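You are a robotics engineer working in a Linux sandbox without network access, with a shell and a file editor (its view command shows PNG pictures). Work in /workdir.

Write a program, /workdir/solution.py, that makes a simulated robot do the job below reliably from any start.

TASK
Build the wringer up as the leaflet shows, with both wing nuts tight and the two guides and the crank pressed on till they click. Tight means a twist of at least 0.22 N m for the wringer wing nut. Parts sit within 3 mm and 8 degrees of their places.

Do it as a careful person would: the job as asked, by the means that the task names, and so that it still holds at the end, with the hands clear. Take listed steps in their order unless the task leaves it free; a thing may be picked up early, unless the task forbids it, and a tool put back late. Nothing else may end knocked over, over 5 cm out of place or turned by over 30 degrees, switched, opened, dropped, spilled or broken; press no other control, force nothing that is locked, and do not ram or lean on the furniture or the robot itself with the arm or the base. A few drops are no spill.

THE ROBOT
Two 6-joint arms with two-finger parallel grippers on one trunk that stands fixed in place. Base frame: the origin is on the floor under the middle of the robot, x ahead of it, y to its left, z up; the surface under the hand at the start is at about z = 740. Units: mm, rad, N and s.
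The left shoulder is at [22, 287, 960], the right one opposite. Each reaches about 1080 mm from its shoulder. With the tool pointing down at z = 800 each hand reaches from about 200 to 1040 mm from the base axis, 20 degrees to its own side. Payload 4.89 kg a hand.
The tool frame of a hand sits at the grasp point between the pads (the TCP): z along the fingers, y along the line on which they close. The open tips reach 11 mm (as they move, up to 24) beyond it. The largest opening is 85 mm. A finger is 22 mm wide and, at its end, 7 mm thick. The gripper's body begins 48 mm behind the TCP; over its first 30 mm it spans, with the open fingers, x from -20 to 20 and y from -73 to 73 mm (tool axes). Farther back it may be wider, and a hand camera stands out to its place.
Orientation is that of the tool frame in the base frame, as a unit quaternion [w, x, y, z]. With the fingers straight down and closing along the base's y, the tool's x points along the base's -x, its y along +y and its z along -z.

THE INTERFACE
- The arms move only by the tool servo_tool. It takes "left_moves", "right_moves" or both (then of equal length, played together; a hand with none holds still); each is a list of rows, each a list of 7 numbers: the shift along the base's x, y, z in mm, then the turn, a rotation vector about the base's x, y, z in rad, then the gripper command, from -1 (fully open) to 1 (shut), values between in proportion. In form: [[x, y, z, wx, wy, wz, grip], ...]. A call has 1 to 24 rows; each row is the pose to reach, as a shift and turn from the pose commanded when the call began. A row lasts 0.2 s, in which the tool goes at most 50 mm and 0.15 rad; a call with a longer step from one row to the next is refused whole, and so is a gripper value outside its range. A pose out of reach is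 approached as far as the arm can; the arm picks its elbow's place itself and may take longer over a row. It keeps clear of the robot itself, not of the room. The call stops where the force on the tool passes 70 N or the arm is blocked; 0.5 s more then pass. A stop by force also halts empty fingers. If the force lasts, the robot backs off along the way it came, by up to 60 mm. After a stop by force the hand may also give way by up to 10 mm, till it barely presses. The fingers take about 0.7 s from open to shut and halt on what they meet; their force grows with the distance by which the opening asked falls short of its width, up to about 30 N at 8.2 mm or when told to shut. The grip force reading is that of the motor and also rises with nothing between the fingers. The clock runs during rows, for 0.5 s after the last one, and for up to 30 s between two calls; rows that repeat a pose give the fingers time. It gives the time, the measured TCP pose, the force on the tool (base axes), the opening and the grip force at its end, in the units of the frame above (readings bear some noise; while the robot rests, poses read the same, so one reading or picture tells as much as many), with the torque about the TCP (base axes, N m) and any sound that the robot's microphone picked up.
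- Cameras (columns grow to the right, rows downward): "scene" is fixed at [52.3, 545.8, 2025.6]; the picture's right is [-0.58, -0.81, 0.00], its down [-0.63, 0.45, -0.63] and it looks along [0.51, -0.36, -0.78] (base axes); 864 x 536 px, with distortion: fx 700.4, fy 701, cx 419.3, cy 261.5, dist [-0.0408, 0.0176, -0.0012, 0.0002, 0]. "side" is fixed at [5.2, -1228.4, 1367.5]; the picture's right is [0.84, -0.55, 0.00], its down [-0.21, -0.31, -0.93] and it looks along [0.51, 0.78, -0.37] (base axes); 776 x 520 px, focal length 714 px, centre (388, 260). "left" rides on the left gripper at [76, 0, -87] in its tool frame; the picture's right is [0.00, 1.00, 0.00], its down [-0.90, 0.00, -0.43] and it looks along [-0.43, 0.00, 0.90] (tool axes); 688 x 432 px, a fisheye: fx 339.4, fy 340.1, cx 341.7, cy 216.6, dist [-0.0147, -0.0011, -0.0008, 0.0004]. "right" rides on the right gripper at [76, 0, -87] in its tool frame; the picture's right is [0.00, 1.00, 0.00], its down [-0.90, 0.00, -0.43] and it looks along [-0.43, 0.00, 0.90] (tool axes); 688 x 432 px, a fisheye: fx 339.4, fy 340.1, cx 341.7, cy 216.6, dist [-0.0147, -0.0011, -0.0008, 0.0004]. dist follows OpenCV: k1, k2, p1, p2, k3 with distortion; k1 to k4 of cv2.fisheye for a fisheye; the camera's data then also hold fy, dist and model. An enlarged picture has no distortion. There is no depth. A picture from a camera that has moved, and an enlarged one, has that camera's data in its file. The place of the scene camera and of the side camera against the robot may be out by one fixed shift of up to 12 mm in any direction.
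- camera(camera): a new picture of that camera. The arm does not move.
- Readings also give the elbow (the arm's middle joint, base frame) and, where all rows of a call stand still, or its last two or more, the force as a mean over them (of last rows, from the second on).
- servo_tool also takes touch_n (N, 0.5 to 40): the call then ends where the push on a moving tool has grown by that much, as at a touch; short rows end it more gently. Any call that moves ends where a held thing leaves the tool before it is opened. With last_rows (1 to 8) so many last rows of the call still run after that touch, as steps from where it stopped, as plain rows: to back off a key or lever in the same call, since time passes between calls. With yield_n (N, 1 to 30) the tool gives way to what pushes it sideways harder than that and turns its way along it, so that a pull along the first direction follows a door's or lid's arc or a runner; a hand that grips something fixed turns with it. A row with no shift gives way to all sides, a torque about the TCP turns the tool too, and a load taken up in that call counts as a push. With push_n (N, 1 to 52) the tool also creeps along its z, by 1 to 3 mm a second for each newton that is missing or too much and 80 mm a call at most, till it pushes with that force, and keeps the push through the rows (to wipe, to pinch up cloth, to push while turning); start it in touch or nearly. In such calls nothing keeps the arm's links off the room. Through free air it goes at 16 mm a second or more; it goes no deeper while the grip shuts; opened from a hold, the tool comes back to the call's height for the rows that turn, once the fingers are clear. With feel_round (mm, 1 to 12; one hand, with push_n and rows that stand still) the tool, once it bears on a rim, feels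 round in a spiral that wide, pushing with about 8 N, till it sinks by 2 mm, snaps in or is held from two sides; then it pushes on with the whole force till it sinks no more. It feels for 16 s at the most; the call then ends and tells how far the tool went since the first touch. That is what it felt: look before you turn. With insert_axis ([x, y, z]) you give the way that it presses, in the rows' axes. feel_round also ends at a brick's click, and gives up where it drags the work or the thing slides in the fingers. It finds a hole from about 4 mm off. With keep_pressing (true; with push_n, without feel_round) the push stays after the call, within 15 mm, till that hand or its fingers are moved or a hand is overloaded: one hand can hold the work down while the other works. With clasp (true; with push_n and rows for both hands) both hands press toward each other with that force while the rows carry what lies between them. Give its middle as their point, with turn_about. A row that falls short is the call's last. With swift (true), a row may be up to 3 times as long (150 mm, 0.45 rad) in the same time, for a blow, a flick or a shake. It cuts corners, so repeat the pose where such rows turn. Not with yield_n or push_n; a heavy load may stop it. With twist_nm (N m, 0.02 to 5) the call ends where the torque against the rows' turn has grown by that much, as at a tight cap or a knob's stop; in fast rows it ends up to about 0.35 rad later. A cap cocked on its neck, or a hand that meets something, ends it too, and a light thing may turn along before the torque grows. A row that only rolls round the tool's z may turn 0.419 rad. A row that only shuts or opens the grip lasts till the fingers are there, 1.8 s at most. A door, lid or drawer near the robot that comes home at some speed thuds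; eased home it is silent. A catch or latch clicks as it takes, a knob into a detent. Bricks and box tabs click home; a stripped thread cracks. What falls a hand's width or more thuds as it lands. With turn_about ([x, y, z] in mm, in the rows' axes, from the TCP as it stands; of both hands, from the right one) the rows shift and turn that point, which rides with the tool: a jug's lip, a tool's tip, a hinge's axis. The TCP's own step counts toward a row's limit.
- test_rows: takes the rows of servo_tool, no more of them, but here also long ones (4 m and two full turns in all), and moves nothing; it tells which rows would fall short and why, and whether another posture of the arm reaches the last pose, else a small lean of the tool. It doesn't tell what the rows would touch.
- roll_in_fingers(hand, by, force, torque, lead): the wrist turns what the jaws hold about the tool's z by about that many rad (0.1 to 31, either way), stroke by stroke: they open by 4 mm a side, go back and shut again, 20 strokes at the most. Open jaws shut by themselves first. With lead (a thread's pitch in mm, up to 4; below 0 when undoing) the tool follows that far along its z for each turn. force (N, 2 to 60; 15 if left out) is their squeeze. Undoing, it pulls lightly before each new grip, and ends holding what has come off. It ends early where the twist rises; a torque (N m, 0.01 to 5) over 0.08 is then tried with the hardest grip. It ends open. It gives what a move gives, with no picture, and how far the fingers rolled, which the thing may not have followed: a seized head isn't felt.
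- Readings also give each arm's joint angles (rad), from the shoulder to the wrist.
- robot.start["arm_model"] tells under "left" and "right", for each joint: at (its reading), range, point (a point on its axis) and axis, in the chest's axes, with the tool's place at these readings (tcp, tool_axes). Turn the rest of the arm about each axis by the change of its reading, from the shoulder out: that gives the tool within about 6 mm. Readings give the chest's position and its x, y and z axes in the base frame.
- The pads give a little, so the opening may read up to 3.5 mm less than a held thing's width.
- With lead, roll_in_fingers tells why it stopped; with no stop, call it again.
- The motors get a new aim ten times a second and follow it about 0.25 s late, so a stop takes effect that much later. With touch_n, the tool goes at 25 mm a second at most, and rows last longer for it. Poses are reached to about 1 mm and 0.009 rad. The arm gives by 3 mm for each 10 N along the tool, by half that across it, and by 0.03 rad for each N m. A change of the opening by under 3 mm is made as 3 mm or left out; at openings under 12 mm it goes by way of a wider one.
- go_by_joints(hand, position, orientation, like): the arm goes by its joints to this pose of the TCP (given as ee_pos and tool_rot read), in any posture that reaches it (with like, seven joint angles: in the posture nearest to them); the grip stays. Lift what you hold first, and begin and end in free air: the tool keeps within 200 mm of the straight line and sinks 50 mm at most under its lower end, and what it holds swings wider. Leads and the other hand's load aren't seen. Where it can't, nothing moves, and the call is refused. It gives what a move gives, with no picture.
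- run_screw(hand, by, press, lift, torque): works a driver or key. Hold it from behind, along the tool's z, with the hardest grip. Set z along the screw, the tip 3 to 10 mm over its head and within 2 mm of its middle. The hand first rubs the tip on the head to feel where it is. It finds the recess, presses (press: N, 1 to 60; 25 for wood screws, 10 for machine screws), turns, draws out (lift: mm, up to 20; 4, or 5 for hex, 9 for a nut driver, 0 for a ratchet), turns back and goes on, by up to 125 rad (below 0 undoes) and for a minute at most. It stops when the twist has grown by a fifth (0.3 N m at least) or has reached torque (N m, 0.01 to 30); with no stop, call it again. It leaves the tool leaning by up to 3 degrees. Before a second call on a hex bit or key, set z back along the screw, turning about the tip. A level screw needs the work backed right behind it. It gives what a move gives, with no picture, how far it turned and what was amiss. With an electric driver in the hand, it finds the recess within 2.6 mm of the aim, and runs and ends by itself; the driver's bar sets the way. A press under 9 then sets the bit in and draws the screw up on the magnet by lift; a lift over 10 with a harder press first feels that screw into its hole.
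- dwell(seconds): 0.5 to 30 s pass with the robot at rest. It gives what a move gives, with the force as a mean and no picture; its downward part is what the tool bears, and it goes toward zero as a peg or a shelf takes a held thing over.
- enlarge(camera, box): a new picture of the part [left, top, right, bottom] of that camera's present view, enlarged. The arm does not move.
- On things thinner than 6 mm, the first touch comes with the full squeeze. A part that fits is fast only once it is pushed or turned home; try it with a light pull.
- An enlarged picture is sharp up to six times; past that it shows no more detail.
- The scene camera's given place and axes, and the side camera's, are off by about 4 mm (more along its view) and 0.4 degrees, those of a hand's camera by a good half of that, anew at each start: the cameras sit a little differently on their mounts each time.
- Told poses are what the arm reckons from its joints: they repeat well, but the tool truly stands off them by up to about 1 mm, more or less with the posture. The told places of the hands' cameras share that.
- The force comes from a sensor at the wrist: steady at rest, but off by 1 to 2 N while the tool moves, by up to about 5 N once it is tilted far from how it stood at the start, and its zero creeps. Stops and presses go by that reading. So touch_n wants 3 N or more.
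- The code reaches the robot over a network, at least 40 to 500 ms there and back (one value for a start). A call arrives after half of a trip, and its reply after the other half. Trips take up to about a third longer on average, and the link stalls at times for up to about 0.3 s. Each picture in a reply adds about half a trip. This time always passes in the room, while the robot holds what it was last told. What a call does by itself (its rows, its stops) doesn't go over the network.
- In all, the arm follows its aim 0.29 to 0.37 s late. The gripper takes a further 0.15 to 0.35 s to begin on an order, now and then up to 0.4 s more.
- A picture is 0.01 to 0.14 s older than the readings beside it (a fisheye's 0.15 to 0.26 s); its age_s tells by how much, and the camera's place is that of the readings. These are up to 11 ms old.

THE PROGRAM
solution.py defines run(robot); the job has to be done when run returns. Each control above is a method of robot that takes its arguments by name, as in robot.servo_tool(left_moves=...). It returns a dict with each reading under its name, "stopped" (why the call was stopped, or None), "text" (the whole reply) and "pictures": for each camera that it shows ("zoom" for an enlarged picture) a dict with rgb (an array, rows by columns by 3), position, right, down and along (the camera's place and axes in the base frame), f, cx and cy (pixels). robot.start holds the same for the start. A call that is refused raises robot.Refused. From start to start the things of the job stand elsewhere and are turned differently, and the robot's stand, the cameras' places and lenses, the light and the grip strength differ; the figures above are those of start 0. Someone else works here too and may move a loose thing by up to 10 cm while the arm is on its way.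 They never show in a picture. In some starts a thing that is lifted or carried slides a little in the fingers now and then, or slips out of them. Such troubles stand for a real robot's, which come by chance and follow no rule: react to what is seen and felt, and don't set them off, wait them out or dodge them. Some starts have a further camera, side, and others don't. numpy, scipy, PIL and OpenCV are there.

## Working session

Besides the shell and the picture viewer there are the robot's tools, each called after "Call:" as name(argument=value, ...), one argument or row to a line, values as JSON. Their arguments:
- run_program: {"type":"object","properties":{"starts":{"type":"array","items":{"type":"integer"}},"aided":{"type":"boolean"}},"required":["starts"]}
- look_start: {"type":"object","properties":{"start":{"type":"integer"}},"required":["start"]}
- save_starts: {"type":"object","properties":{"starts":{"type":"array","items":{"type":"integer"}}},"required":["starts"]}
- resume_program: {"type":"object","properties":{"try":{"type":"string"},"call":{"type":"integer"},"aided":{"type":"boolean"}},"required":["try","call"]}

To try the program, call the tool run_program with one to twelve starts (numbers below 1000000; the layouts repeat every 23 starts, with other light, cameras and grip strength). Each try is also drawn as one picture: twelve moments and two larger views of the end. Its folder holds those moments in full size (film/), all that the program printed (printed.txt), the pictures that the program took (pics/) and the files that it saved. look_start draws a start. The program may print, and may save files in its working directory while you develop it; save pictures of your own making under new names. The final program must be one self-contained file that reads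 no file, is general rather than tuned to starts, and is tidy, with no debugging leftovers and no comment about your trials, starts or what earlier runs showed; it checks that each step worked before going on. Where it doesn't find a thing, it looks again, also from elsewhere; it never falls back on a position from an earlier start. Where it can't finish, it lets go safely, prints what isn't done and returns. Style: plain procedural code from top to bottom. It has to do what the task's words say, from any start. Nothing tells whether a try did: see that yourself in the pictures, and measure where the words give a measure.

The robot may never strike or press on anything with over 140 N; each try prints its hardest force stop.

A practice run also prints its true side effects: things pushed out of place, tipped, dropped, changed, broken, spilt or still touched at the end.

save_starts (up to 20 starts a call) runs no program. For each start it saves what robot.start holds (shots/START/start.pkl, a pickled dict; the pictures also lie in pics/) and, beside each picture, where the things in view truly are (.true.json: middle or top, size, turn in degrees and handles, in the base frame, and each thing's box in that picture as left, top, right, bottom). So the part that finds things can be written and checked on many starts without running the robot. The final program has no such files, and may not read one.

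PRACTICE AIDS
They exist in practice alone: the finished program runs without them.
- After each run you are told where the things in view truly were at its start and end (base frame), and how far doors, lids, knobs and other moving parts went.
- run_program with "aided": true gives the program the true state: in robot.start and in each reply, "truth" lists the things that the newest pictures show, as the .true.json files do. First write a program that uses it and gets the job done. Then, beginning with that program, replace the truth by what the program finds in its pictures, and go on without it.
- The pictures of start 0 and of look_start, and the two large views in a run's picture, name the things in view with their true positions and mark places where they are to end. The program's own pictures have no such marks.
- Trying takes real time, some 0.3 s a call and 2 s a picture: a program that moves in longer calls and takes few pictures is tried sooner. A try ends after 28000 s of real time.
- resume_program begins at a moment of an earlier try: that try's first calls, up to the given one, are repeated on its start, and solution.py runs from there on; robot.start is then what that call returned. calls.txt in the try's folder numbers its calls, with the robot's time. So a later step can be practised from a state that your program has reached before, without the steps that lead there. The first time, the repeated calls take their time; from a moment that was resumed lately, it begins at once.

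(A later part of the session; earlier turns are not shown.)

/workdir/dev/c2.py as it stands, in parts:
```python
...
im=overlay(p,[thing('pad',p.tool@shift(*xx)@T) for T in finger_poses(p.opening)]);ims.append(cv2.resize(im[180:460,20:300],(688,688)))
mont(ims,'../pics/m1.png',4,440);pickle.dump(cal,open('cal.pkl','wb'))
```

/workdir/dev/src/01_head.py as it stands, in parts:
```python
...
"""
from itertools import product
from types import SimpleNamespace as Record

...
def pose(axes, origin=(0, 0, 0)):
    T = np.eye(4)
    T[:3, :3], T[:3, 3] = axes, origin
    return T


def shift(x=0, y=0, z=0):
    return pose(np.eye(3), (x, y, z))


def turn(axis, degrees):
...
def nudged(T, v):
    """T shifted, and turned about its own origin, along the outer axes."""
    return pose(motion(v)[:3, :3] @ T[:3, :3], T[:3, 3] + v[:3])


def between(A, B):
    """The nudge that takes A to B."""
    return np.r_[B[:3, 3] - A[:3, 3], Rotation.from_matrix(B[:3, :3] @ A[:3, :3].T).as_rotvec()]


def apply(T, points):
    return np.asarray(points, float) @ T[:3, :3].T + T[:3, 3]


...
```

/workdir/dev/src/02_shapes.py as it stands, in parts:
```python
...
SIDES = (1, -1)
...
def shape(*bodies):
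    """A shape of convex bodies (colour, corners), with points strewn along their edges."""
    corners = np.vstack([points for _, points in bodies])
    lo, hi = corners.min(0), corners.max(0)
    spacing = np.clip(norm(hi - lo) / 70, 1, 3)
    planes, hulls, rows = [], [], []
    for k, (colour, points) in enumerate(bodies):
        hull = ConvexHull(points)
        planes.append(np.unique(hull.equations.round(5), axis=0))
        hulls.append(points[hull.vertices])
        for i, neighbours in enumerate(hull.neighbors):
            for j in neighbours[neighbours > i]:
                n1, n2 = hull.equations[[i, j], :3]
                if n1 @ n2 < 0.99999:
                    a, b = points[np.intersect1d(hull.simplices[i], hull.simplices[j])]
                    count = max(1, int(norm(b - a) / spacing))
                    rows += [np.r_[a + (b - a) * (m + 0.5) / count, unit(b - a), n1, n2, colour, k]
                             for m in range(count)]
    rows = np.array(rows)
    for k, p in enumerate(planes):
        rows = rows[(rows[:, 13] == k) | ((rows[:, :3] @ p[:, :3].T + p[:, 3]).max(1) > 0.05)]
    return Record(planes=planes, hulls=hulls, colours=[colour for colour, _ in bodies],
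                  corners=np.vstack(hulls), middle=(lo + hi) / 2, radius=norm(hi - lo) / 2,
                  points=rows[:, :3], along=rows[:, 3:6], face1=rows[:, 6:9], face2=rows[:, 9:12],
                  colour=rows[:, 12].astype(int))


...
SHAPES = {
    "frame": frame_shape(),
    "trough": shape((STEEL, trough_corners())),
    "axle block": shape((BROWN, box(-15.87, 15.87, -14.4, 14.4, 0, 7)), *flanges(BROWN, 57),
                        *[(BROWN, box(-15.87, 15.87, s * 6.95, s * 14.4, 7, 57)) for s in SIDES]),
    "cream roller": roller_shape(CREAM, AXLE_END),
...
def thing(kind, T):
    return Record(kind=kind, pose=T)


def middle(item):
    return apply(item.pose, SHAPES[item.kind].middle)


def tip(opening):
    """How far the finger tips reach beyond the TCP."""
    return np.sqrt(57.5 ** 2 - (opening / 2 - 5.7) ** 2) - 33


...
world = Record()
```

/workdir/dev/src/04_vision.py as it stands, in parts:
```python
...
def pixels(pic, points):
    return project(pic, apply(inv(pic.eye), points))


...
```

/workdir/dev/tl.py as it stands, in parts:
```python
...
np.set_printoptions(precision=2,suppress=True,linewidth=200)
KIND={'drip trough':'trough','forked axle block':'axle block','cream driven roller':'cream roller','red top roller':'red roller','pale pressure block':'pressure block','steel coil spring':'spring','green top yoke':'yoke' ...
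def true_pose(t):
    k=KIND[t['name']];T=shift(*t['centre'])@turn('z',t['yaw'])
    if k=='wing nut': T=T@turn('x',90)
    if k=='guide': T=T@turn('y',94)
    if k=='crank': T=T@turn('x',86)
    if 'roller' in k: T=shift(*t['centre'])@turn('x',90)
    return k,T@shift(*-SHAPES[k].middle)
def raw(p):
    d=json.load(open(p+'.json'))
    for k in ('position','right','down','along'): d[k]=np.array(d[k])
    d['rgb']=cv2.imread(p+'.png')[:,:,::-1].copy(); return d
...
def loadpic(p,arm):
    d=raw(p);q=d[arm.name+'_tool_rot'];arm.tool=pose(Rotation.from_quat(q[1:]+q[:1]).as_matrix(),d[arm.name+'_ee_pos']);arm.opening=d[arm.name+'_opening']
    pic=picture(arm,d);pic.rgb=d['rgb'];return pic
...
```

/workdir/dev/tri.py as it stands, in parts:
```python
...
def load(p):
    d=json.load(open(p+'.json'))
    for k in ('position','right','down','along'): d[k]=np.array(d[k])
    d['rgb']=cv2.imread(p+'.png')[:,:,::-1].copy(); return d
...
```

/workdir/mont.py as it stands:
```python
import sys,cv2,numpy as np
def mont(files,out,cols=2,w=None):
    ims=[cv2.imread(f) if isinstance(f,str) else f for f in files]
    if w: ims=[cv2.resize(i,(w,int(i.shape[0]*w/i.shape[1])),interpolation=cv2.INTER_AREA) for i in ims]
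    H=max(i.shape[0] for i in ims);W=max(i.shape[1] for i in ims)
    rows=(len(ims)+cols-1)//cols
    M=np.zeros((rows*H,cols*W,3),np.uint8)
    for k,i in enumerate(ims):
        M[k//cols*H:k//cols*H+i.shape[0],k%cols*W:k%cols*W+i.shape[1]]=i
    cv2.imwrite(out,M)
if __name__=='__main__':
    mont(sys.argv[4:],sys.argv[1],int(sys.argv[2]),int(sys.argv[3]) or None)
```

```bash
cd /workdir/dev && cat >> tl.py <<'E'
def layout(i):
    seen={}
    for f in glob.glob(f'/workdir/shots/{i}/pics/*.true.json'):
        d=json.load(open(f)); d=d if isinstance(d,list) else d.get('things',d)
        for t in d: seen[(t['name'],tuple(t['centre']))]=t
    return list(seen.values())
E
cat > lay.py <<'E'
from tl import *
ims=[]
cols={GREEN:(0,140,0),WOOD:(60,150,220),BROWN:(30,50,110),BLACK:(0,0,0),BRASS:(0,180,200),STEEL:(150,150,150),RED:(0,0,220),CREAM:(170,210,220)}
for i in range(20):
    L=layout(i);its=[thing(*true_pose(t)) for t in L]
    fy=[t for t in its if t.kind=='red roller'][0].pose[1,3]-330
    im=np.full((330,640,3),255,np.uint8)
    for it in [thing('frame',shift(850,fy,740))]+its:
        for c,h in zip(SHAPES[it.kind].colours,SHAPES[it.kind].hulls):
            P=apply(it.pose,h);uv=np.c_[(fy+680-P[:,1])/2,(1200-P[:,0])/2]
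            fill_=cv2.convexHull(uv.astype(np.float32))[:,0];cv2.fillConvexPoly(im,(fill_*16).astype(np.int32),cols[c],16,4)
    for y in(420,-420): cv2.circle(im,(int((fy+680-y)/2),322),6,(255,0,0),-1)
    cv2.putText(im,f'{i} fy={fy:.0f} n={len(its)}',(5,20),0,.6,(0,0,0),2);cv2.rectangle(im,(0,0),(639,329),0,1);ims.append(im)
mont(ims,'../pics/m1.png',4,480)
E
python3 lay.py
```

```text
(no output)
```

View /workdir/pics/m1.png

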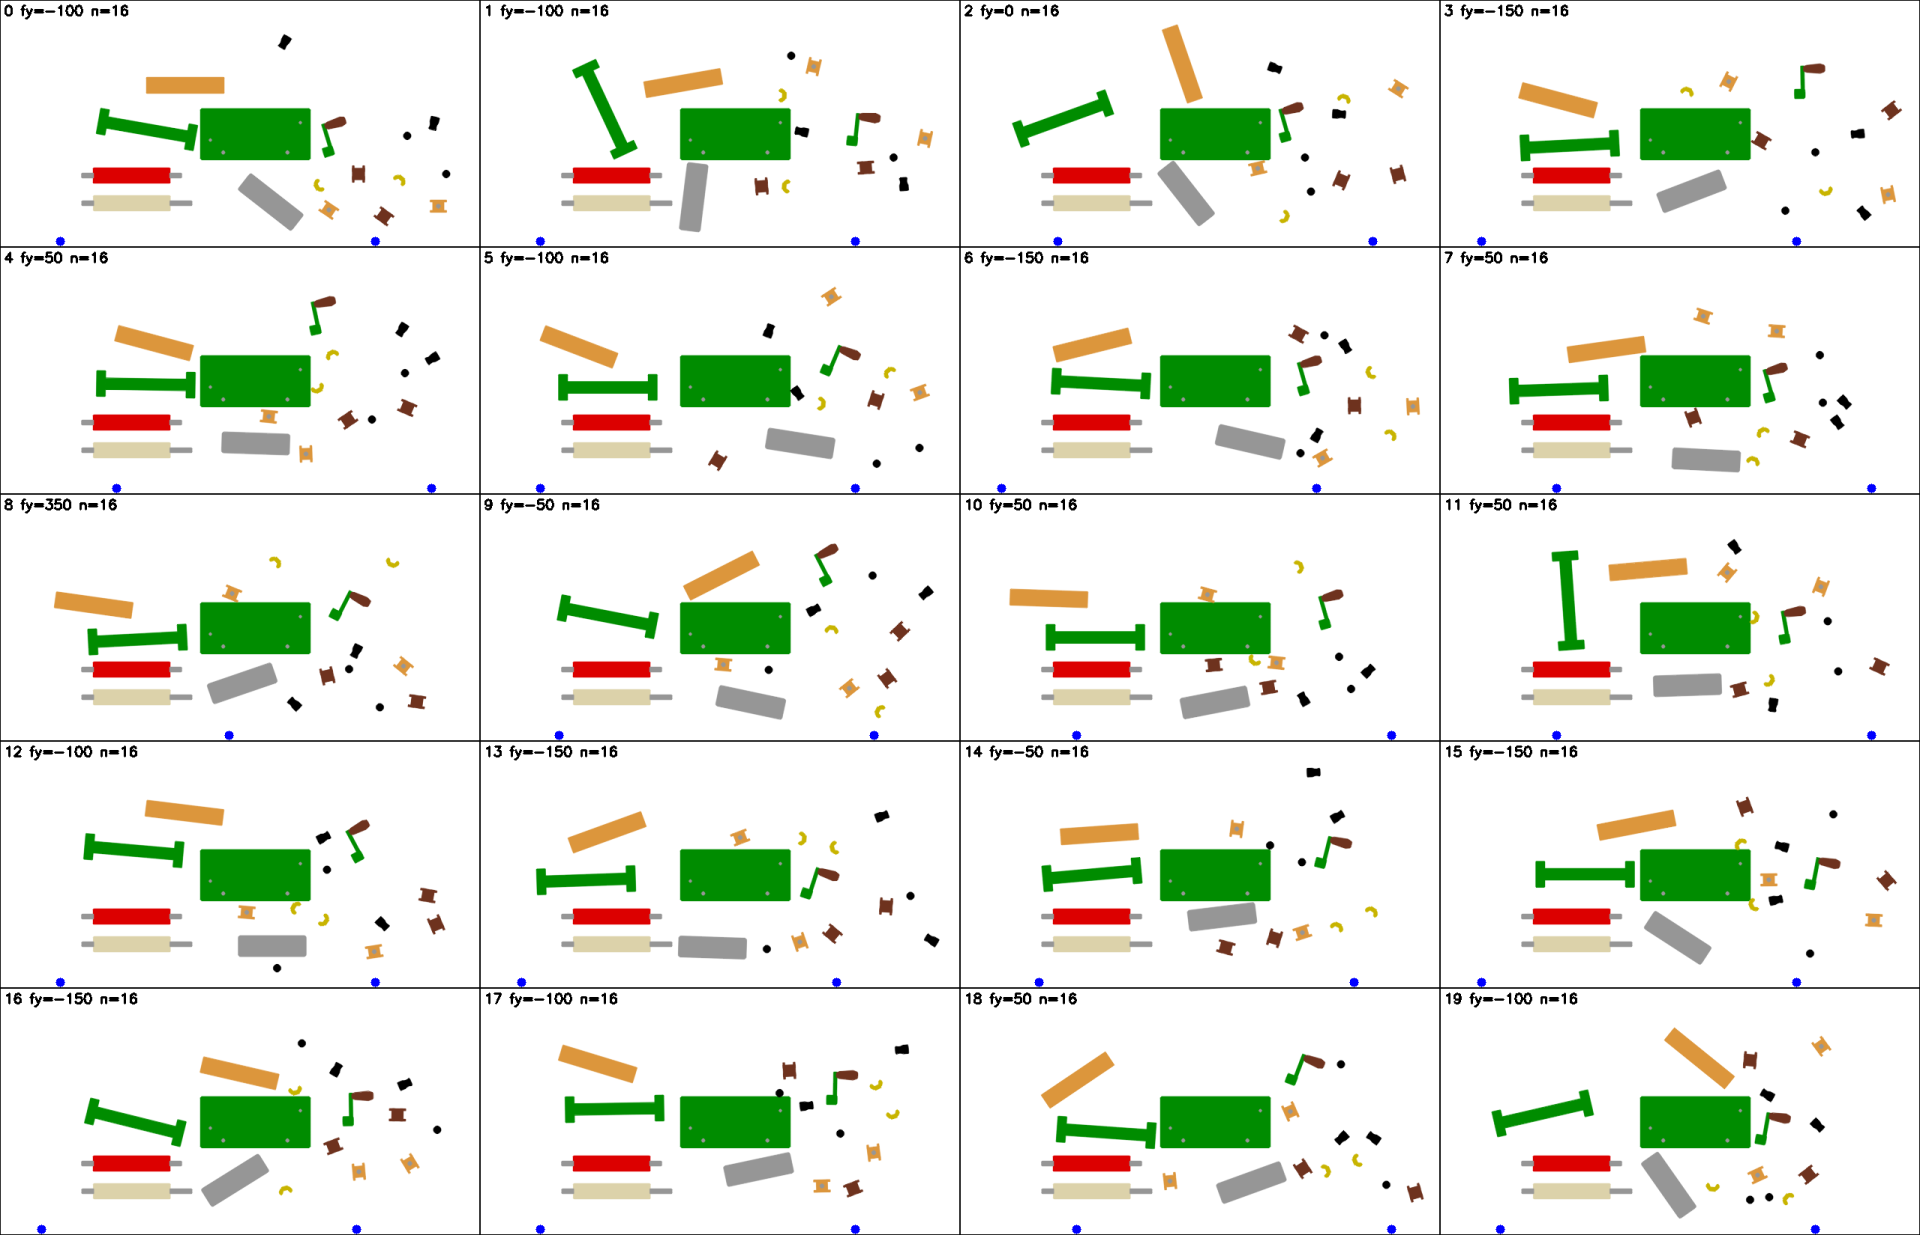

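```bash
cd /workdir/dev && cat > src/03_reach.py <<'E'
# ---------------------------------------------------------------- reach and room

DOWN = turn("y", 180)
UPPER_ARM, FOREARM, WRIST_ASIDE, WRIST_AHEAD, TOOL_LENGTH = 425, 392, 134, 100, 242
STRETCH = 809
OVER_ALL = 262


def posture(arm, T):
    """Heading, the wrist's distance and height, and the tool's pitch, sway and roll, for one pose or many."""
    x, y, z, p = np.moveaxis(T[..., :3, :], (-1, -2), (0, 1))
    wx, wy, wz = ((p - TOOL_LENGTH * z).T - arm.base).T
    heading = np.arctan2(wy, wx) + arm.side * np.arcsin(WRIST_ASIDE / np.hypot(wx, wy).clip(WRIST_ASIDE))
    c, s = np.cos(heading), np.sin(heading)
    pitch = np.arctan2(c * z[0] + s * z[1], -z[2])
    sway = np.arcsin((c * z[1] - s * z[0]).clip(-1, 1))
    roll = np.arctan2(s * x[0] - c * x[1], c * y[1] - s * y[0])
    out, up = c * wx + s * wy - WRIST_AHEAD * np.cos(pitch), wz - WRIST_AHEAD * np.sin(pitch)
    return np.stack([np.degrees(heading), out, up, *np.degrees([pitch, sway, roll])], axis=-1)


def tool_at(arm, q):
    heading, out, up, pitch, sway, roll = q
    return (shift(*arm.base) @ turn("z", heading) @ shift(out, -arm.side * WRIST_ASIDE, up) @ turn("y", -pitch)
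            @ shift(WRIST_AHEAD) @ turn("x", sway) @ shift(z=-TOOL_LENGTH) @ turn("z", roll) @ DOWN)


def strain(arm, T):
    """How awkward tool poses are for the arm; infinite where it can't take them."""
    _, out, up, pitch, sway, roll = np.moveaxis(posture(arm, T), -1, 0)
    spare = STRETCH - np.hypot(out, up)
    possible = (spare > -0.01) & (out > 220) & (abs(pitch - 8) < 62) & (abs(sway) < 56) & (abs(roll) < 168)
    cost = (1 - spare / 15).clip(0) + ((abs(roll) - 150) / 20).clip(0) + (sway / 90) ** 2 + (roll / 400) ** 2
    return np.where(possible, cost, np.inf)


def rod(a, b, radius):
    """A row of balls (x, y, z, radius) from a to b."""
    count = int(norm(np.subtract(b, a)) / max(0.8 * radius, 4)) + 2
    return np.c_[np.linspace(a, b, count), np.full(count, radius)]


@lru_cache(maxsize=None)
def hand_balls(opening):
    w, end = opening / 2, tip(opening)
    swing = np.radians(33) - np.arcsin((w - 5.7) / 57.5)
    inner, outer = (w + 7.5, end - 44.5), (w + 25.5, end - 51)
    knuckle = (30.6 + 31.7 * np.cos(swing), -83.6 + 31.7 * np.sin(swing))
    links = [((10.5,), (w + 0.5, end - 0.5), (w + 7, end - 0.5), 0.5),
             ((2.4, 7.3), (w + 3.75, end - 3.75), (w + 3.75, end - 36), 3.75),
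             ((3,), (w + 5.5, end - 12), (w + 9, end - 36), 5),
             ((7.5,), inner, outer, 6.5), ((4.5, 13.5), inner, (13.2, -77.5), 6.5),
             ((7,), outer, knuckle, 7), ((6,), knuckle, (30.6, -83.6), 8),
             ((9,), (4, -73), (26, -77), 10), ((16,), (6, -94), (22, -94), 16)]
    quarter = np.vstack([rod((x, *a), (x, *b), radius) for xs, a, b, radius in links for x in xs])
    return np.vstack([quarter * (i, j, 1, 1) for i in SIDES for j in SIDES] + [
        rod((0, 0, -118), (0, 0, -TOOL_LENGTH - 22), 42), rod((78, 0, -102), (78, 0, -112), 20),
        rod((40, 0, -120), (70, 0, -120), 15), rod((-42, 0, -99), (-42, 0, -116), 20)])


def placed_balls(T, balls):
    return np.c_[apply(T, balls[:, :3]), balls[:, 3]]


def arm_balls(arm, T, opening, load=None):
    """Balls that fill the forearm, the wrist, the hand and its load."""
    heading, out, up, pitch, _, _ = posture(arm, T)
    span = np.hypot(out, up)
    rise = np.arctan2(up, out) + np.arccos(min(1, (span ** 2 + UPPER_ARM ** 2 - FOREARM ** 2) / (2 * span * UPPER_ARM)))
    bend = np.array([out, -arm.side * WRIST_ASIDE, up])
    ahead = turn("y", -pitch)[:3, 0]
    links = np.vstack([rod((UPPER_ARM * np.cos(rise), 0, UPPER_ARM * np.sin(rise)), (out, -7 * arm.side, up), 43),
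                       rod((out, 15 * arm.side, up), bend, 42), rod(bend - 22 * ahead, bend + WRIST_AHEAD * ahead, 42)])
    balls = [placed_balls(shift(*arm.base) @ turn("z", heading), links), placed_balls(T, hand_balls(round(opening)))]
    return np.vstack(balls + ([placed_balls(T @ load.grip, SHAPES[load.kind].balls)] if load else []))


def gaps(balls, things, enough=30):
    """The room between each ball and the nearest of the things."""
    room = np.full(len(balls), float(enough))
    for item in things:
        form = SHAPES[item.kind]
        near = np.flatnonzero(norm(balls[:, :3] - middle(item), axis=1) - balls[:, 3] < form.radius + enough)
        if len(near):
            points = (balls[near, :3] - item.pose[:3, 3]) @ item.pose[:3, :3]
            for planes, (lo, hi) in zip(form.planes, form.bounds):
                apart = np.maximum(norm(points - points.clip(lo, hi), axis=1), (points @ planes[:, :3].T + planes[:, 3]).max(1))
                room[near] = np.minimum(room[near], apart - balls[near, 3])
    return room


def raised(arm, T, level, load=None):
    """T lifted till hand and load are that high over the table, and drawn in as far as reach and wall ask."""
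    balls = arm_balls(arm, T, 20, load)
    q = posture(arm, T)
    q[2] += max(0, world.table_z + level - (balls[:, 2] - balls[:, 3]).min())
    q[1] -= max(0, (balls[:, 0] + balls[:, 3]).max() - world.table[1, 0])
    q[1] = min(q[1], np.sqrt(STRETCH ** 2 - q[2] ** 2))
    return tool_at(arm, q)


def way_up(arm, T, level, load=None):
    """Poses from T up to that level."""
    q, top = posture(arm, T), posture(arm, raised(arm, T, level, load))
    way = [np.r_[q[0], min(q[1], np.sqrt(STRETCH ** 2 - up ** 2)), up, q[3:]] for up in np.arange(q[2] + 20, top[2] - 5, 20)]
    return [T] + [tool_at(arm, step) for step in way + [top]]


def room_along(arm, way, opening, things, load=None):
    return gaps(np.vstack([arm_balls(arm, T, opening, load) for T in way]), things).min()


E
python3 - <<'E'
import re
p='src/01_head.py';s=open(p).read()
s=s.replace("from itertools import product\n","from functools import lru_cache\nfrom itertools import product\n");open(p,'w').write(s.rstrip()+"\n\n\n")
p='src/02_shapes.py';s=open(p).read()
s=s.replace("""    return Record(planes=planes, hulls=hulls, colours=[colour for colour, _ in bodies],
""","""    sparse = rows[np.unique(rows[:, :3] // (3 * spacing), axis=0, return_index=True)[1], :3]
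    return Record(planes=planes, hulls=hulls, colours=[colour for colour, _ in bodies],
                  bounds=[(hull.min(0), hull.max(0)) for hull in hulls], balls=np.c_[sparse, np.zeros(len(sparse))],
""");open(p,'w').write(s.rstrip()+"\n\n\n")
E
cat > k1.py <<'E'
from tl import *
arms={h:Record(name=h,side=s,base=np.array([60,420*s,960.]),table_tint=None,camera_error=np.eye(4)) for h,s in(('left',1),('right',-1))}
print({k:len(v.balls) for k,v in SHAPES.items()},len(hand_balls(30)))
def toolof(d,h):
    q=d[h+'_tool_rot'];return pose(Rotation.from_quat(q[1:]+q[:1]).as_matrix(),d[h+'_ee_pos'])
for h in arms:
  for j in range(4):
    d=raw(f'../runs/005_start23/c{h}{j}');T=toolof(d,h);q=posture(arms[h],T);J=np.array(d[h+'_joint angles'])
    print(q,abs(tool_at(arms[h],q)-T).max().round(6),np.degrees(J[[0,5,6]]),round(425*np.sin(J[1])+392*np.sin(J[1]+J[3]),1),round(425*np.cos(J[1])+392*np.cos(J[1]+J[3]),1))
ims=[]
for n in('gs0','gs2','gs5','gs6','gs7'):
    d=raw('../runs/004_start0/'+n)
    cam=min(arms,key=lambda h:norm(toolof(d,h)[:3,3]-d['position']));o='left' if cam=='right' else 'right'
    p=loadpic('../runs/004_start0/'+n,arms[cam]);B=arm_balls(arms[o],toolof(d,o),d[o+'_opening'])
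    im=(255*(p.rgb[:,:,::-1]/255.)**.5).astype(np.uint8).copy();m=np.zeros(im.shape[:2],np.uint8)
    for uv,b in zip(pixels(p,B[:,:3]),B): cv2.circle(m,(int(uv[0]),int(uv[1])),int(b[3]*p.f/max(50,apply(inv(p.eye),b[:3])[2])),1,-1)
    im[cv2.morphologyEx(m,cv2.MORPH_GRADIENT,np.ones((2,2)))>0]=(0,0,255);ims.append(im)
mont(ims,'../pics/m1.png',3,560)
E
python3 k1.py
```

```text
{'frame': 719, 'trough': 120, 'axle block': 308, 'cream roller': 348, 'red roller': 336, 'pressure block': 256, 'spring': 202, 'yoke': 184, 'wing nut': 128, 'feed board': 112, 'guide': 256, 'crank': 283, 'leaflet': 292, 'rack': 264, 'pad': 84, 'finger': 204, 'palm': 140} 355
[-23.61 678.79 403.4   -0.11  -0.01  -9.64] 0.0 [23.61 90.13 -9.63] 678.4 404.4
[-34.32 657.75 364.41   6.4    7.99  50.26] 0.0 [34.32 97.98 50.31] 658.1 364.2
[-12.4  657.2  370.59   3.24  -9.28 -70.58] 0.0 [ 12.38  80.67 -70.59] 657.5 370.4
[-19.99 475.47 226.77  29.59  -6.78 -11.45] 0.0 [ 20.    83.31 -11.4 ] 475.8 226.2
[ 11.74 632.29 403.7   -0.12  -0.23  10.27] 0.0 [ 11.8   90.18 -10.2 ] 632.6 402.6
[ -0.55 626.65 370.19   3.01   9.65  72.41] 0.0 [ -0.52  80.39 -72.42] 626.7 370.9
[ 23.77 628.03 365.47   6.2   -7.96 -51.47] 0.0 [23.78 97.98 51.51] 627.5 366.1
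[  6.06 381.35 228.45  28.66   7.95  13.97] 0.0 [  6.07  81.99 -13.98] 380.9 228.2
```

View /workdir/pics/m1.png

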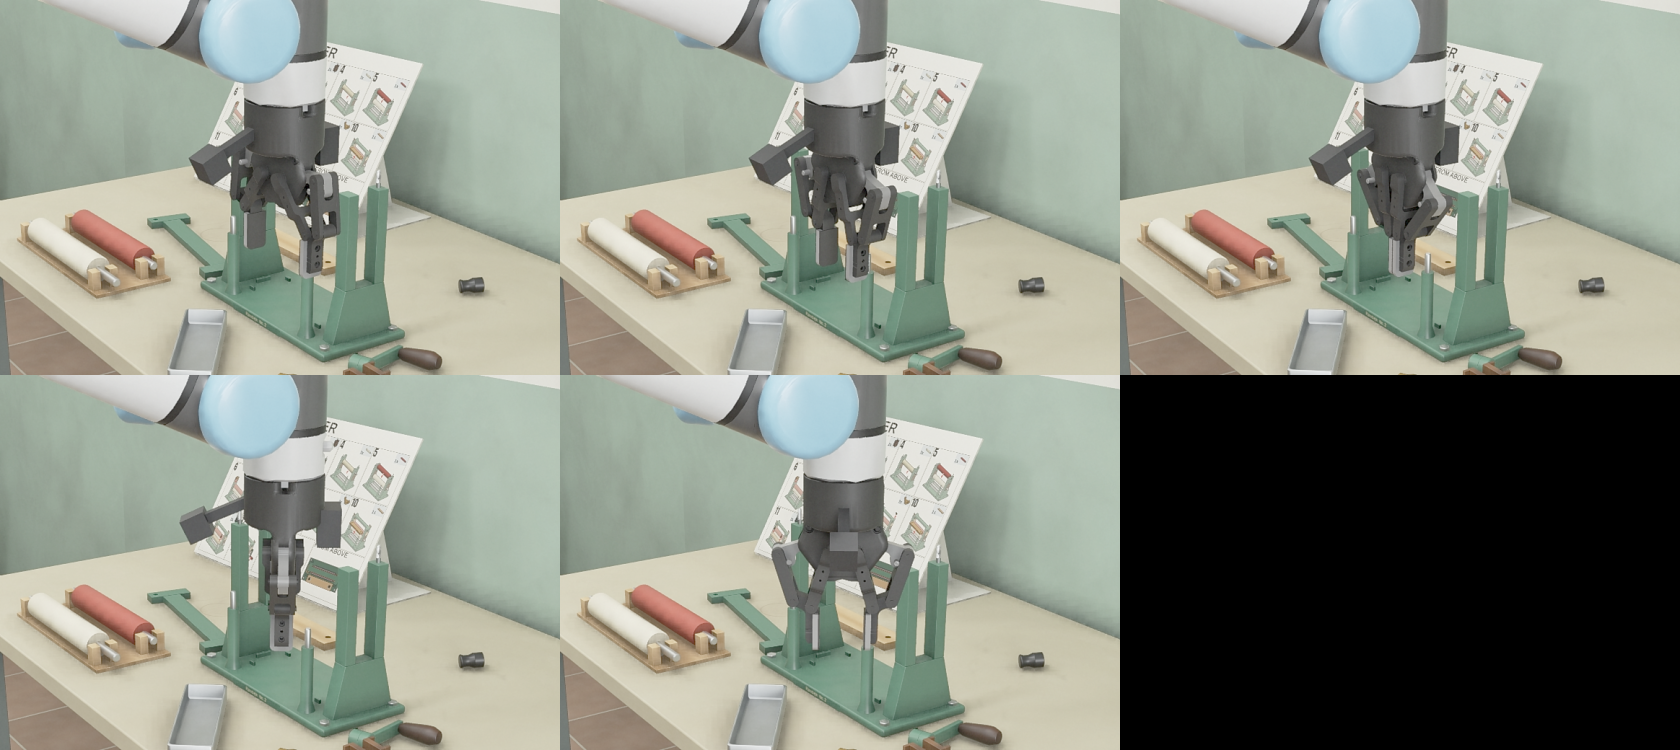

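```bash
cd /workdir/dev && sed -i "s/o='left' if cam=='right' else 'right'/o=cam/; s/for n in('gs0','gs2','gs5','gs6','gs7')/for n in('gs5','gs6','gs7')/; s/ims.append(im)/ims.append(cv2.resize(im[:400,230:520],None,fx=2,fy=2,interpolation=2))/" k1.py && python3 k1.py >/dev/null
```

```text
(no output)
```

View /workdir/pics/m1.png

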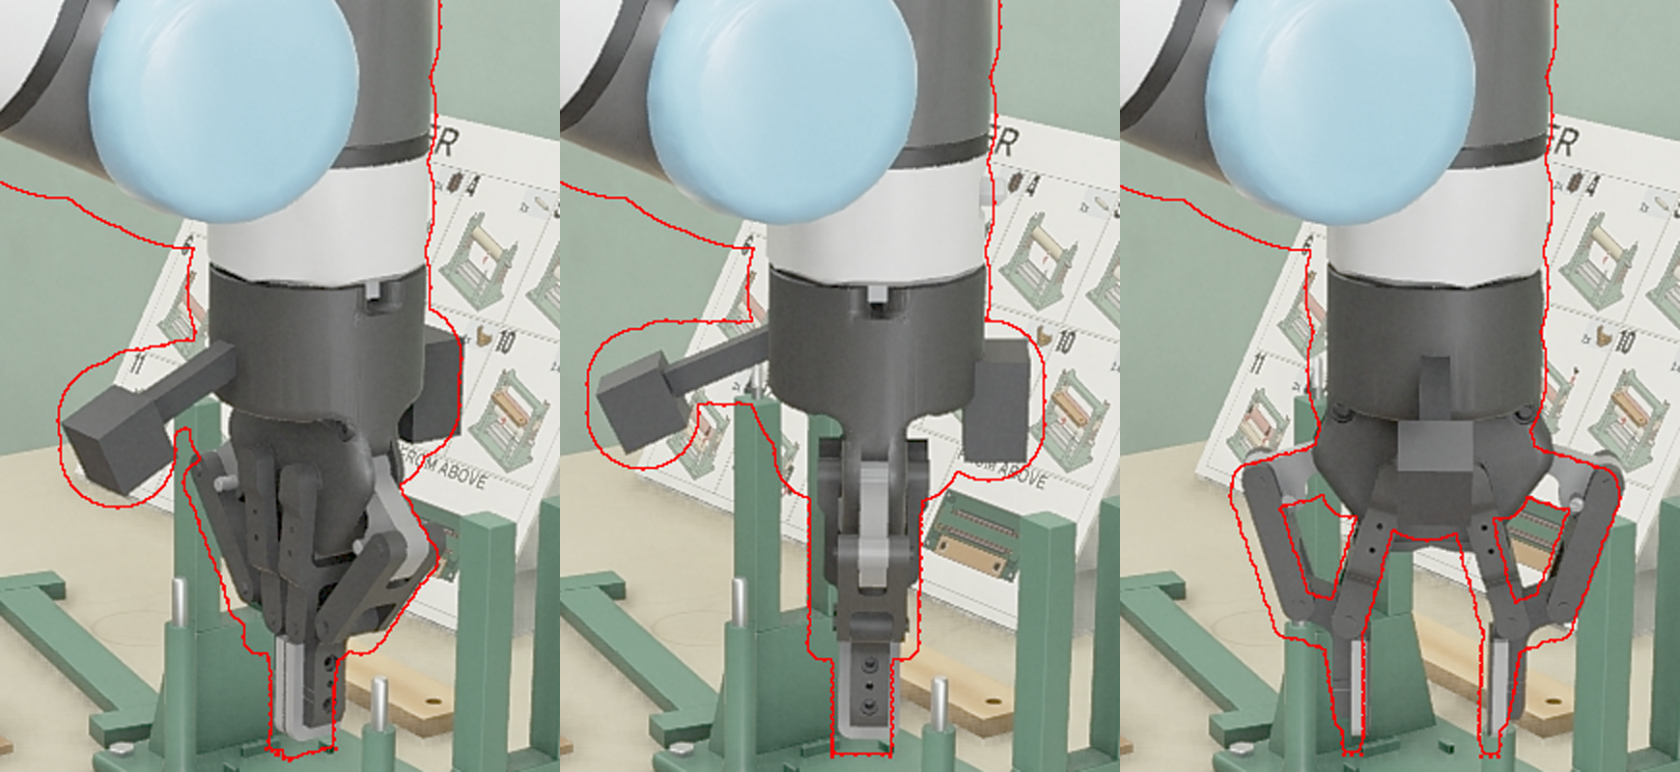

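```bash
cd /workdir/dev && cat > src/05_moves.py <<'E'
# ---------------------------------------------------------------- moves

class Setback(Exception):
    """A step did not work out; the part has to be looked for and tried anew."""


def note(reply):
    """Takes over the readings of a reply."""
    for arm in world.arms:
        if arm.name + "_ee_pos" in reply:
            w, x, y, z = reply[arm.name + "_tool_rot"]
            arm.tool = pose(Rotation.from_quat([x, y, z, w]).as_matrix(), reply[arm.name + "_ee_pos"])
            arm.opening = reply[arm.name + "_opening"]
            arm.force = np.array(reply[arm.name + "_ft_force"])
            arm.torque = np.array(reply[arm.name + "_ft_torque"])
    return reply


def play(arm, nudges, **options):
    rows = [[*map(float, nudge), arm.jaws] for nudge in nudges]
    return note(world.robot.servo_tool(**{arm.name + "_moves": rows}, **options))


def follow(arm, way, pace=1.0, **options):
    """Moves the tool through these poses till something stops it. Gives the last reply."""
    steps = [arm.tool]
    for T in way:
        last, gap = steps[-1], between(steps[-1], T)
        count = int(max(norm(gap[:3]) / 48, norm(gap[3:]) / 0.145) / pace) + 1
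        steps += [nudged(last, gap * (k + 1) / count) for k in range(count)]
    for k in range(0, len(steps) - 1, 20):
        reply = play(arm, [between(steps[k], T) for T in steps[k + 1:k + 21]], **options)
        if reply["stopped"]:
            break
    return reply


def set_jaws(arm, opening):
    arm.jaws = float(np.clip(1 - opening / 42.5, -1, 1))
    return play(arm, [np.zeros(6)])


def route(arm, goal):
    """The lowest way to the goal that keeps clear of all that is known."""
    for level in (20, 70, 150, OVER_ALL) if world.surveyed else (OVER_ALL,):
        rise, fall = (way_up(arm, T, level, arm.load) for T in (arm.tool, goal))
        a, b = posture(arm, rise[-1]), posture(arm, fall[-1])
        count = int(norm((b - a) / (2.5, 40, 40, 7, 7, 7))) + 2
        across = [raised(arm, tool_at(arm, q), level, arm.load) for q in np.linspace(a, b, count)]
        if room_along(arm, across, arm.opening, world.things, arm.load) > 25:
            break
    return rise[1:-1] + across + fall[-2::-1]


def travel(arm, goal):
    """Goes to the goal through free air, with the other arm out of the way."""
    for other in world.arms:
        if other is not arm:
            park(other)
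    arm.parked = False
    stopped = follow(arm, route(arm, goal), 0.7 if arm.load else 1)["stopped"]
    if stopped:
        raise Setback(stopped)


def park(arm):
    if not arm.parked:
        follow(arm, route(arm, tool_at(arm, (arm.side * 45, 350, 420, 0, 0, 0))))
        arm.parked = True


E
cat > e4.py <<'E'
import json
np.set_printoptions(precision=2,suppress=True,linewidth=200)
def save(name,arm,r):
    pic=r['pictures']['zoom']
    cv2.imwrite(name+'.png',pic['rgb'][:,:,::-1])
    json.dump({**{k:np.asarray(v).tolist() for k,v in pic.items() if k!='rgb'},arm.name+'_ee_pos':arm.tool[:3,3].tolist(),arm.name+'_opening':arm.opening,arm.name+'_tool_rot':np.roll(Rotation.from_matrix(arm.tool[:3,:3]).as_quat(),1).tolist()},open(name+'.json','w'))
def run(robot):
    world.robot=robot;world.things=[];world.surveyed=False;world.table_z=740;world.table=np.array([[575,-800],[1190,800]])
    world.arms=[Record(name=h,side=s,base=np.array([60,420*s,960.]),jaws=-1,load=None,parked=False) for h,s in(('left',1),('right',-1))]
    note(robot.start);L,R=world.arms
    T=robot.start['truth']; json.dump(T,open('truth.json','w'))
    fy=[t for t in T if t['name'].startswith('red')][0]['centre'][1]-330
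    def P(n,a,r): print(n,a.tool[:3,3],a.force,a.opening,r['stopped'],r['time_s'])
    for arm in (R,L):
        F=np.array([850,fy,830.]);az=np.degrees(np.arctan2(*(F-arm.base)[1::-1]))
        for j,(pitch,sway,roll,d) in enumerate(((0,0,0,400),(15,25,80,380),(15,-25,-80,380),(50,0,150,380),(50,0,-140,380),(35,0,0,380))):
            M=turn('z',az)@turn('y',-pitch)@turn('x',sway)@turn('z',roll)@DOWN
            M[:3,3]=F-M[:3,:3]@(np.array([76,0,-87])+d*np.array([-.26,0,.966]))
            M=raised(arm,M,OVER_ALL);travel(arm,M)
            print(arm.name,j,posture(arm,M),between(M,arm.tool)*[1,1,1,1e3,1e3,1e3])
            save(f'c{arm.name}{j}',arm,robot.enlarge(camera=arm.name,box=[184,0,504,320]))
        for j,w in enumerate((60,30,10)):
            set_jaws(arm,w);print(w,arm.opening);save(f'g{arm.name}{j}',arm,robot.enlarge(camera=arm.name,box=[214,172,474,432]))
    if fy>0: return
    a=L;set_jaws(a,0);travel(a,shift(700,fy+560,800)@DOWN)
    for pace,tn in((1,4),(.03,4),(.01,3)):
        P('touch',a,follow(a,[shift(700,fy+560,755)@DOWN],pace,touch_n=tn))
        P('hold',a,play(a,[np.zeros(6)]*3))
        for dz in(-1,-1,-2,2,2,1,1): P(dz,a,play(a,[[0,0,dz,0,0,0]]*3))
        P('up',a,follow(a,[shift(700,fy+560,770)@DOWN]))
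    r=follow(a,[shift(700,fy+560,850)@DOWN]);print(r['text'][:600])
    for S in(800,809,813,815,816.5):
        M=tool_at(a,(10,np.sqrt(S*S-250**2),250,0,0,0));r=follow(a,[M]);print(S,between(M,a.tool)*[1,1,1,1e3,1e3,1e3],r['left_joint angles'],r['stopped'])
E
cat > mk.sh <<'E'
#!/bin/bash
cd /workdir/dev; cat src/*.py "$@" > ../solution.py
E
chmod +x mk.sh; printf '\n\n' >> src/04_vision.py; ./mk.sh e4.py
```

```text
(no output)
```

Call:
run_program(
  starts=[0,10],
  aided=true,
)

```text
start 0: the program ran to its end; ended at 204 s after 91 calls; force stops 0; side effects: none; picture: runs/006_start0/film.png
truly, at the start (base frame, mm): drip trough middle [661.0, -141.0, 752.0], turned -128.0 degrees; forked axle block middle [623.0, -443.0, 768.0], turned -36.0 degrees; forked axle block middle [736.0, -375.0, 768.0], turned -90.0 degrees; cream driven roller middle [658.0, 216.0, 766.0], turned 180.0 degrees; red top roller middle [732.0, 230.0, 766.0], turned 0.0 degrees; pale pressure block middle [650.0, -588.0, 760.0], turned 0.0 degrees; pale pressure block middle [640.0, -296.0, 760.0], turned 146.0 degrees; steel coil spring middle [838.0, -505.0, 756.0], turned -66.0 degrees; steel coil spring middle [736.0, -609.0, 756.0], turned 119.0 degrees; green top yoke middle [855.0, 189.0, 746.0], turned -100.0 degrees; beech feed board middle [973.0, 87.0, 746.0], turned -90.0 degrees; wringer wing nut middle [721.0, -486.0, 748.0], turned -129.0 degrees; wringer wing nut middle [704.0, -268.0, 748.0], turned 29.0 degrees; black cloth guide middle [1088.0, -178.0, 751.0], turned 150.0 degrees; black cloth guide middle [871.0, -576.0, 751.0], turned 166.0 degrees; wringer crank middle [836.0, -311.0, 753.0], turned 17.0 degrees
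truly, at the end (base frame, mm): drip trough middle [661.0, -141.0, 752.0], turned -128.0 degrees; forked axle block middle [623.0, -443.0, 768.0], turned -36.0 degrees; forked axle block middle [736.0, -375.0, 768.0], turned -90.0 degrees; cream driven roller middle [658.0, 216.0, 766.0], turned 180.0 degrees; red top roller middle [732.0, 230.0, 766.0], turned 0.0 degrees; pale pressure block middle [650.0, -588.0, 760.0], turned 0.0 degrees; pale pressure block middle [640.0, -296.0, 760.0], turned 146.0 degrees; steel coil spring middle [838.0, -505.0, 756.0], turned -66.0 degrees; steel coil spring middle [736.0, -609.0, 756.0], turned 119.0 degrees; green top yoke middle [855.0, 189.0, 746.0], turned -100.0 degrees; beech feed board middle [973.0, 87.0, 746.0], turned -90.0 degrees; wringer wing nut middle [721.0, -486.0, 748.0], turned -129.0 degrees; wringer wing nut middle [704.0, -268.0, 748.0], turned 29.0 degrees; black cloth guide middle [1088.0, -178.0, 751.0], turned 150.0 degrees; black cloth guide middle [871.0, -576.0, 751.0], turned 166.0 degrees; wringer crank middle [836.0, -311.0, 753.0], turned 17.0 degrees
1  0.4 -0.1] 0.0 None 160.1
touch [700.3 459.9 764.5] [0.5 0.3 0.9] 0.0 stopped in row 7 (left hand): the force on the tool changed by as much as was asked; the commanded pose now lies on the row's line, as far along as the tool got 162.5
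hold [700.2 459.8 764.5] [ 0.3 -0.2  0.4] 0.0 None 164.1
-1 [700.3 459.9 764.5] [0.1 0.1 3.1] 0.0 None 165.7
-1 [700.3 459.9 764.4] [-0.9  0.   5.4] 0.0 None 167.4
-2 [700.3 459.9 764.4] [-2.  -0.1  9.9] 0.0 None 169.1
2 [700.3 459.9 764.4] [-0.9 -0.1  5.4] 0.0 None 170.7
2 [700.3 459.9 764.5] [0.3 0.3 0.5] 0.0 None 172.3
1 [700.3 459.9 765.4] [0.4 0.2 0.3] 0.0 None 174.0
1 [700.4 459.8 766.3] [0.3 0.5 0. ] 0.0 None 175.6
up [699.7 460.3 770. ] [0.4 0.3 0. ] 0.0 None 176.8
touch [699.9 460.2 764.4] [0.2 0.4 0.1] 0.0 stopped in row 14 (left hand): the force on the tool changed by as much as was asked; the commanded pose now lies on the row's line, as far along as the tool got 180.6
hold [699.9 460.2 764.4] [ 0.4  0.5 -0.2] 0.0 None 182.2
-1 [699.9 460.2 764.4] [-0.2  0.3  2.6] 0.0 None 183.8
-1 [699.9 460.2 764.3] [-1.   0.6  4.6] 0.0 None 185.4
-2 [699.9 460.2 764.3] [-2.2  0.3  9.4] 0.0 None 187.1
2 [699.9 460.2 764.3] [-0.8  0.5  4.8] 0.0 None 188.7
2 [699.9 460.2 764.4] [0.6 0.3 0.2] 0.0 None 190.3
1 [699.7 460.2 765.5] [0.2 0.7 0. ] 0.0 None 191.9
1 [699.9 460.1 766.5] [0.3 0.5 0. ] 0.0 None 193.6
up [699.8 460.1 770.2] [-0.3  0.2  0.1] 0.0 None 194.8
time_s: 196.3
left_ee_pos: [699.4, 459.8, 849.2]
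left_tool_rot: [0.0, -0.001, 1.0, 0.001]
left_ft_force: [0.3, 0.1, -0.1]
left_ft_torque: [0.0, 0.06, 0.0]
left_opening: 0.0
left_grip_force: 21.5
left_joint angles: [-0.272, 0.527, 0.0, 1.691, 2.218, 1.571, -0.271]
left_elbow: [267.1, 471.0, 1326.9]
right_ee_pos: [473.4, -643.1, 1138.2]
right_tool_rot: [0.0, 0.383, 0.924, 0.0]
right_ft_force: [-0.3, 0.7, -0.2]
right_ft_torque: [-0.08, -0.03, -0.02]
right_opening: 10.4
right_grip_force: 0.0
right_joint angles: [-0.784, -0.098, 0.0, 1.677, 1.578, 1.571, 0.003]
right_elbow: [35.0, -386.0, 1382.9]
l
800 [ 0.16  0.14  0.4   2.52 -5.8  -2.27] [-0.175, 1.052, 0.0, 0.419, 1.475, 1.573, -0.002] None
809 [ 0.34  0.09 -0.8  -5.98 -0.52 -2.27] [-0.176, 1.122, 0.0, 0.281, 1.403, 1.566, -0.003] None
813 [-0.4   0.46  0.5  -0.52  5.98 -2.27] [-0.175, 1.182, 0.0, 0.157, 1.332, 1.571, -0.002] None
815 [ 0.03 -0.5   0.4   5.98  0.52  7.69] [-0.173, 1.197, 0.0, 0.126, 1.323, 1.578, 0.009] None
816.5 [ 0.27  0.13 -0.3   0.52 -5.98 -2.27] [-0.175, 1.194, 0.0, 0.138, 1.337, 1.571, -0.002] None

start 10: the program ran to its end; ended at 125 s after 51 calls; force stops 0; side effects: none; picture: runs/006_start10/film.png
truly, at the start (base frame, mm): drip trough middle [644.0, 51.0, 752.0], turned -79.0 degrees; forked axle block middle [744.0, 54.0, 768.0], turned -175.0 degrees; forked axle block middle [684.0, -92.0, 768.0], turned 10.0 degrees; cream driven roller middle [658.0, 366.0, 766.0], turned 180.0 degrees; red top roller middle [732.0, 380.0, 766.0], turned 0.0 degrees; pale pressure block middle [932.0, 71.0, 760.0], turned 165.0 degrees; pale pressure block middle [750.0, -113.0, 760.0], turned 174.0 degrees; steel coil spring middle [680.0, -312.0, 756.0], turned 12.0 degrees; steel coil spring middle [766.0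, -280.0, 756.0], turned 13.0 degrees; green top yoke middle [818.0, 370.0, 746.0], turned -90.0 degrees; beech feed board middle [922.0, 494.0, 746.0], turned -92.0 degrees; wringer wing nut middle [755.0, -53.0, 748.0], turned 51.0 degrees; wringer wing nut middle [1007.0, -174.0, 748.0], turned -160.0 degrees; black cloth guide middle [653.0, -185.0, 751.0], turned 29.0 degrees; black cloth guide middle [728.0, -358.0, 751.0], turned -46.0 degrees; wringer crank middle [893.0, -259.0, 753.0], turned 16.0 degrees
truly, at the end (base frame, mm): drip trough middle [644.0, 51.0, 752.0], turned -79.0 degrees; forked axle block middle [744.0, 54.0, 768.0], turned -175.0 degrees; forked axle block middle [684.0, -92.0, 768.0], turned 10.0 degrees; cream driven roller middle [658.0, 366.0, 766.0], turned 180.0 degrees; red top roller middle [732.0, 380.0, 766.0], turned 0.0 degrees; pale pressure block middle [932.0, 71.0, 760.0], turned 165.0 degrees; pale pressure block middle [750.0, -113.0, 760.0], turned 174.0 degrees; steel coil spring middle [680.0, -312.0, 756.0], turned 12.0 degrees; steel coil spring middle [766.0, -280.0, 756.0], turned 13.0 degrees; green top yoke middle [818.0, 370.0, 746.0], turned -90.0 degrees; beech feed board middle [922.0, 494.0, 746.0], turned -92.0 degrees; wringer wing nut middle [755.0, -53.0, 748.0], turned 51.0 degrees; wringer wing nut middle [1007.0, -174.0, 748.0], turned -160.0 degrees; black cloth guide middle [653.0, -185.0, 751.0], turned 29.0 degrees; black cloth guide middle [728.0, -358.0, 751.0], turned -46.0 degrees; wringer crank middle [893.0, -259.0, 753.0], turned 16.0 degrees
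right 0 [ 22.1  696.59 411.4    0.     0.     8.65] [-0.03  0.22 -0.5   1.4   2.46  3.71]
right 1 [  4.62 720.28 314.06   1.6   28.86 109.07] [ 0.51 -0.7   0.6   6.39 -2.94 -4.74]
right 2 [ 38.33 722.22 297.06  11.42 -26.73 -88.2 ] [-0.84  0.58  0.    2.32 -5.87 -1.61]
right 3 [ 14.94 449.24 151.49  48.91  12.05 160.32] [-0.05  0.01 -0.    2.16 -5.72  1.88]
right 4 [  17.71  448.28  152.14   49.26    9.95 -131.53] [ 0.63 -0.04 -0.66  0.42 -4.72 -4.  ]
right 5 [ 17.87 503.39 228.21  34.32   7.35  10.61] [-0.29 -0.11  0.35  0.54 -0.33  0.7 ]
60 60.5
30 30.2
10 10.4
left 0 [-15.96 696.59 411.4    0.    -0.    -9.13] [-0.21  0.33 -0.7   5.42 -3.26  6.75]
left 1 [-33.13 676.76 297.44  11.19  26.82  88.7 ] [ 0.17 -0.02  0.6  -1.7   1.12  1.01]
left 2 [   2.56  674.87  315.53    0.76  -28.9  -110.81] [-0.2   0.03 -0.2   4.21  0.34 -3.68]
left 3 [-10.41 400.85 151.31  49.06 -11.2  140.44] [-0.26 -0.29  0.1   3.97  0.74  2.3 ]
left 4 [  -7.28  398.82  152.89   48.61  -13.55 -151.67] [ 0.82 -0.11  0.34 -1.34 -3.56  1.33]
left 5 [-11.1  455.07 228.39  34.19  -7.97 -11.54] [-0.    0.24 -0.35  2.17 -1.38  1.25]
60 60.5
30 30.2
10 10.4
```

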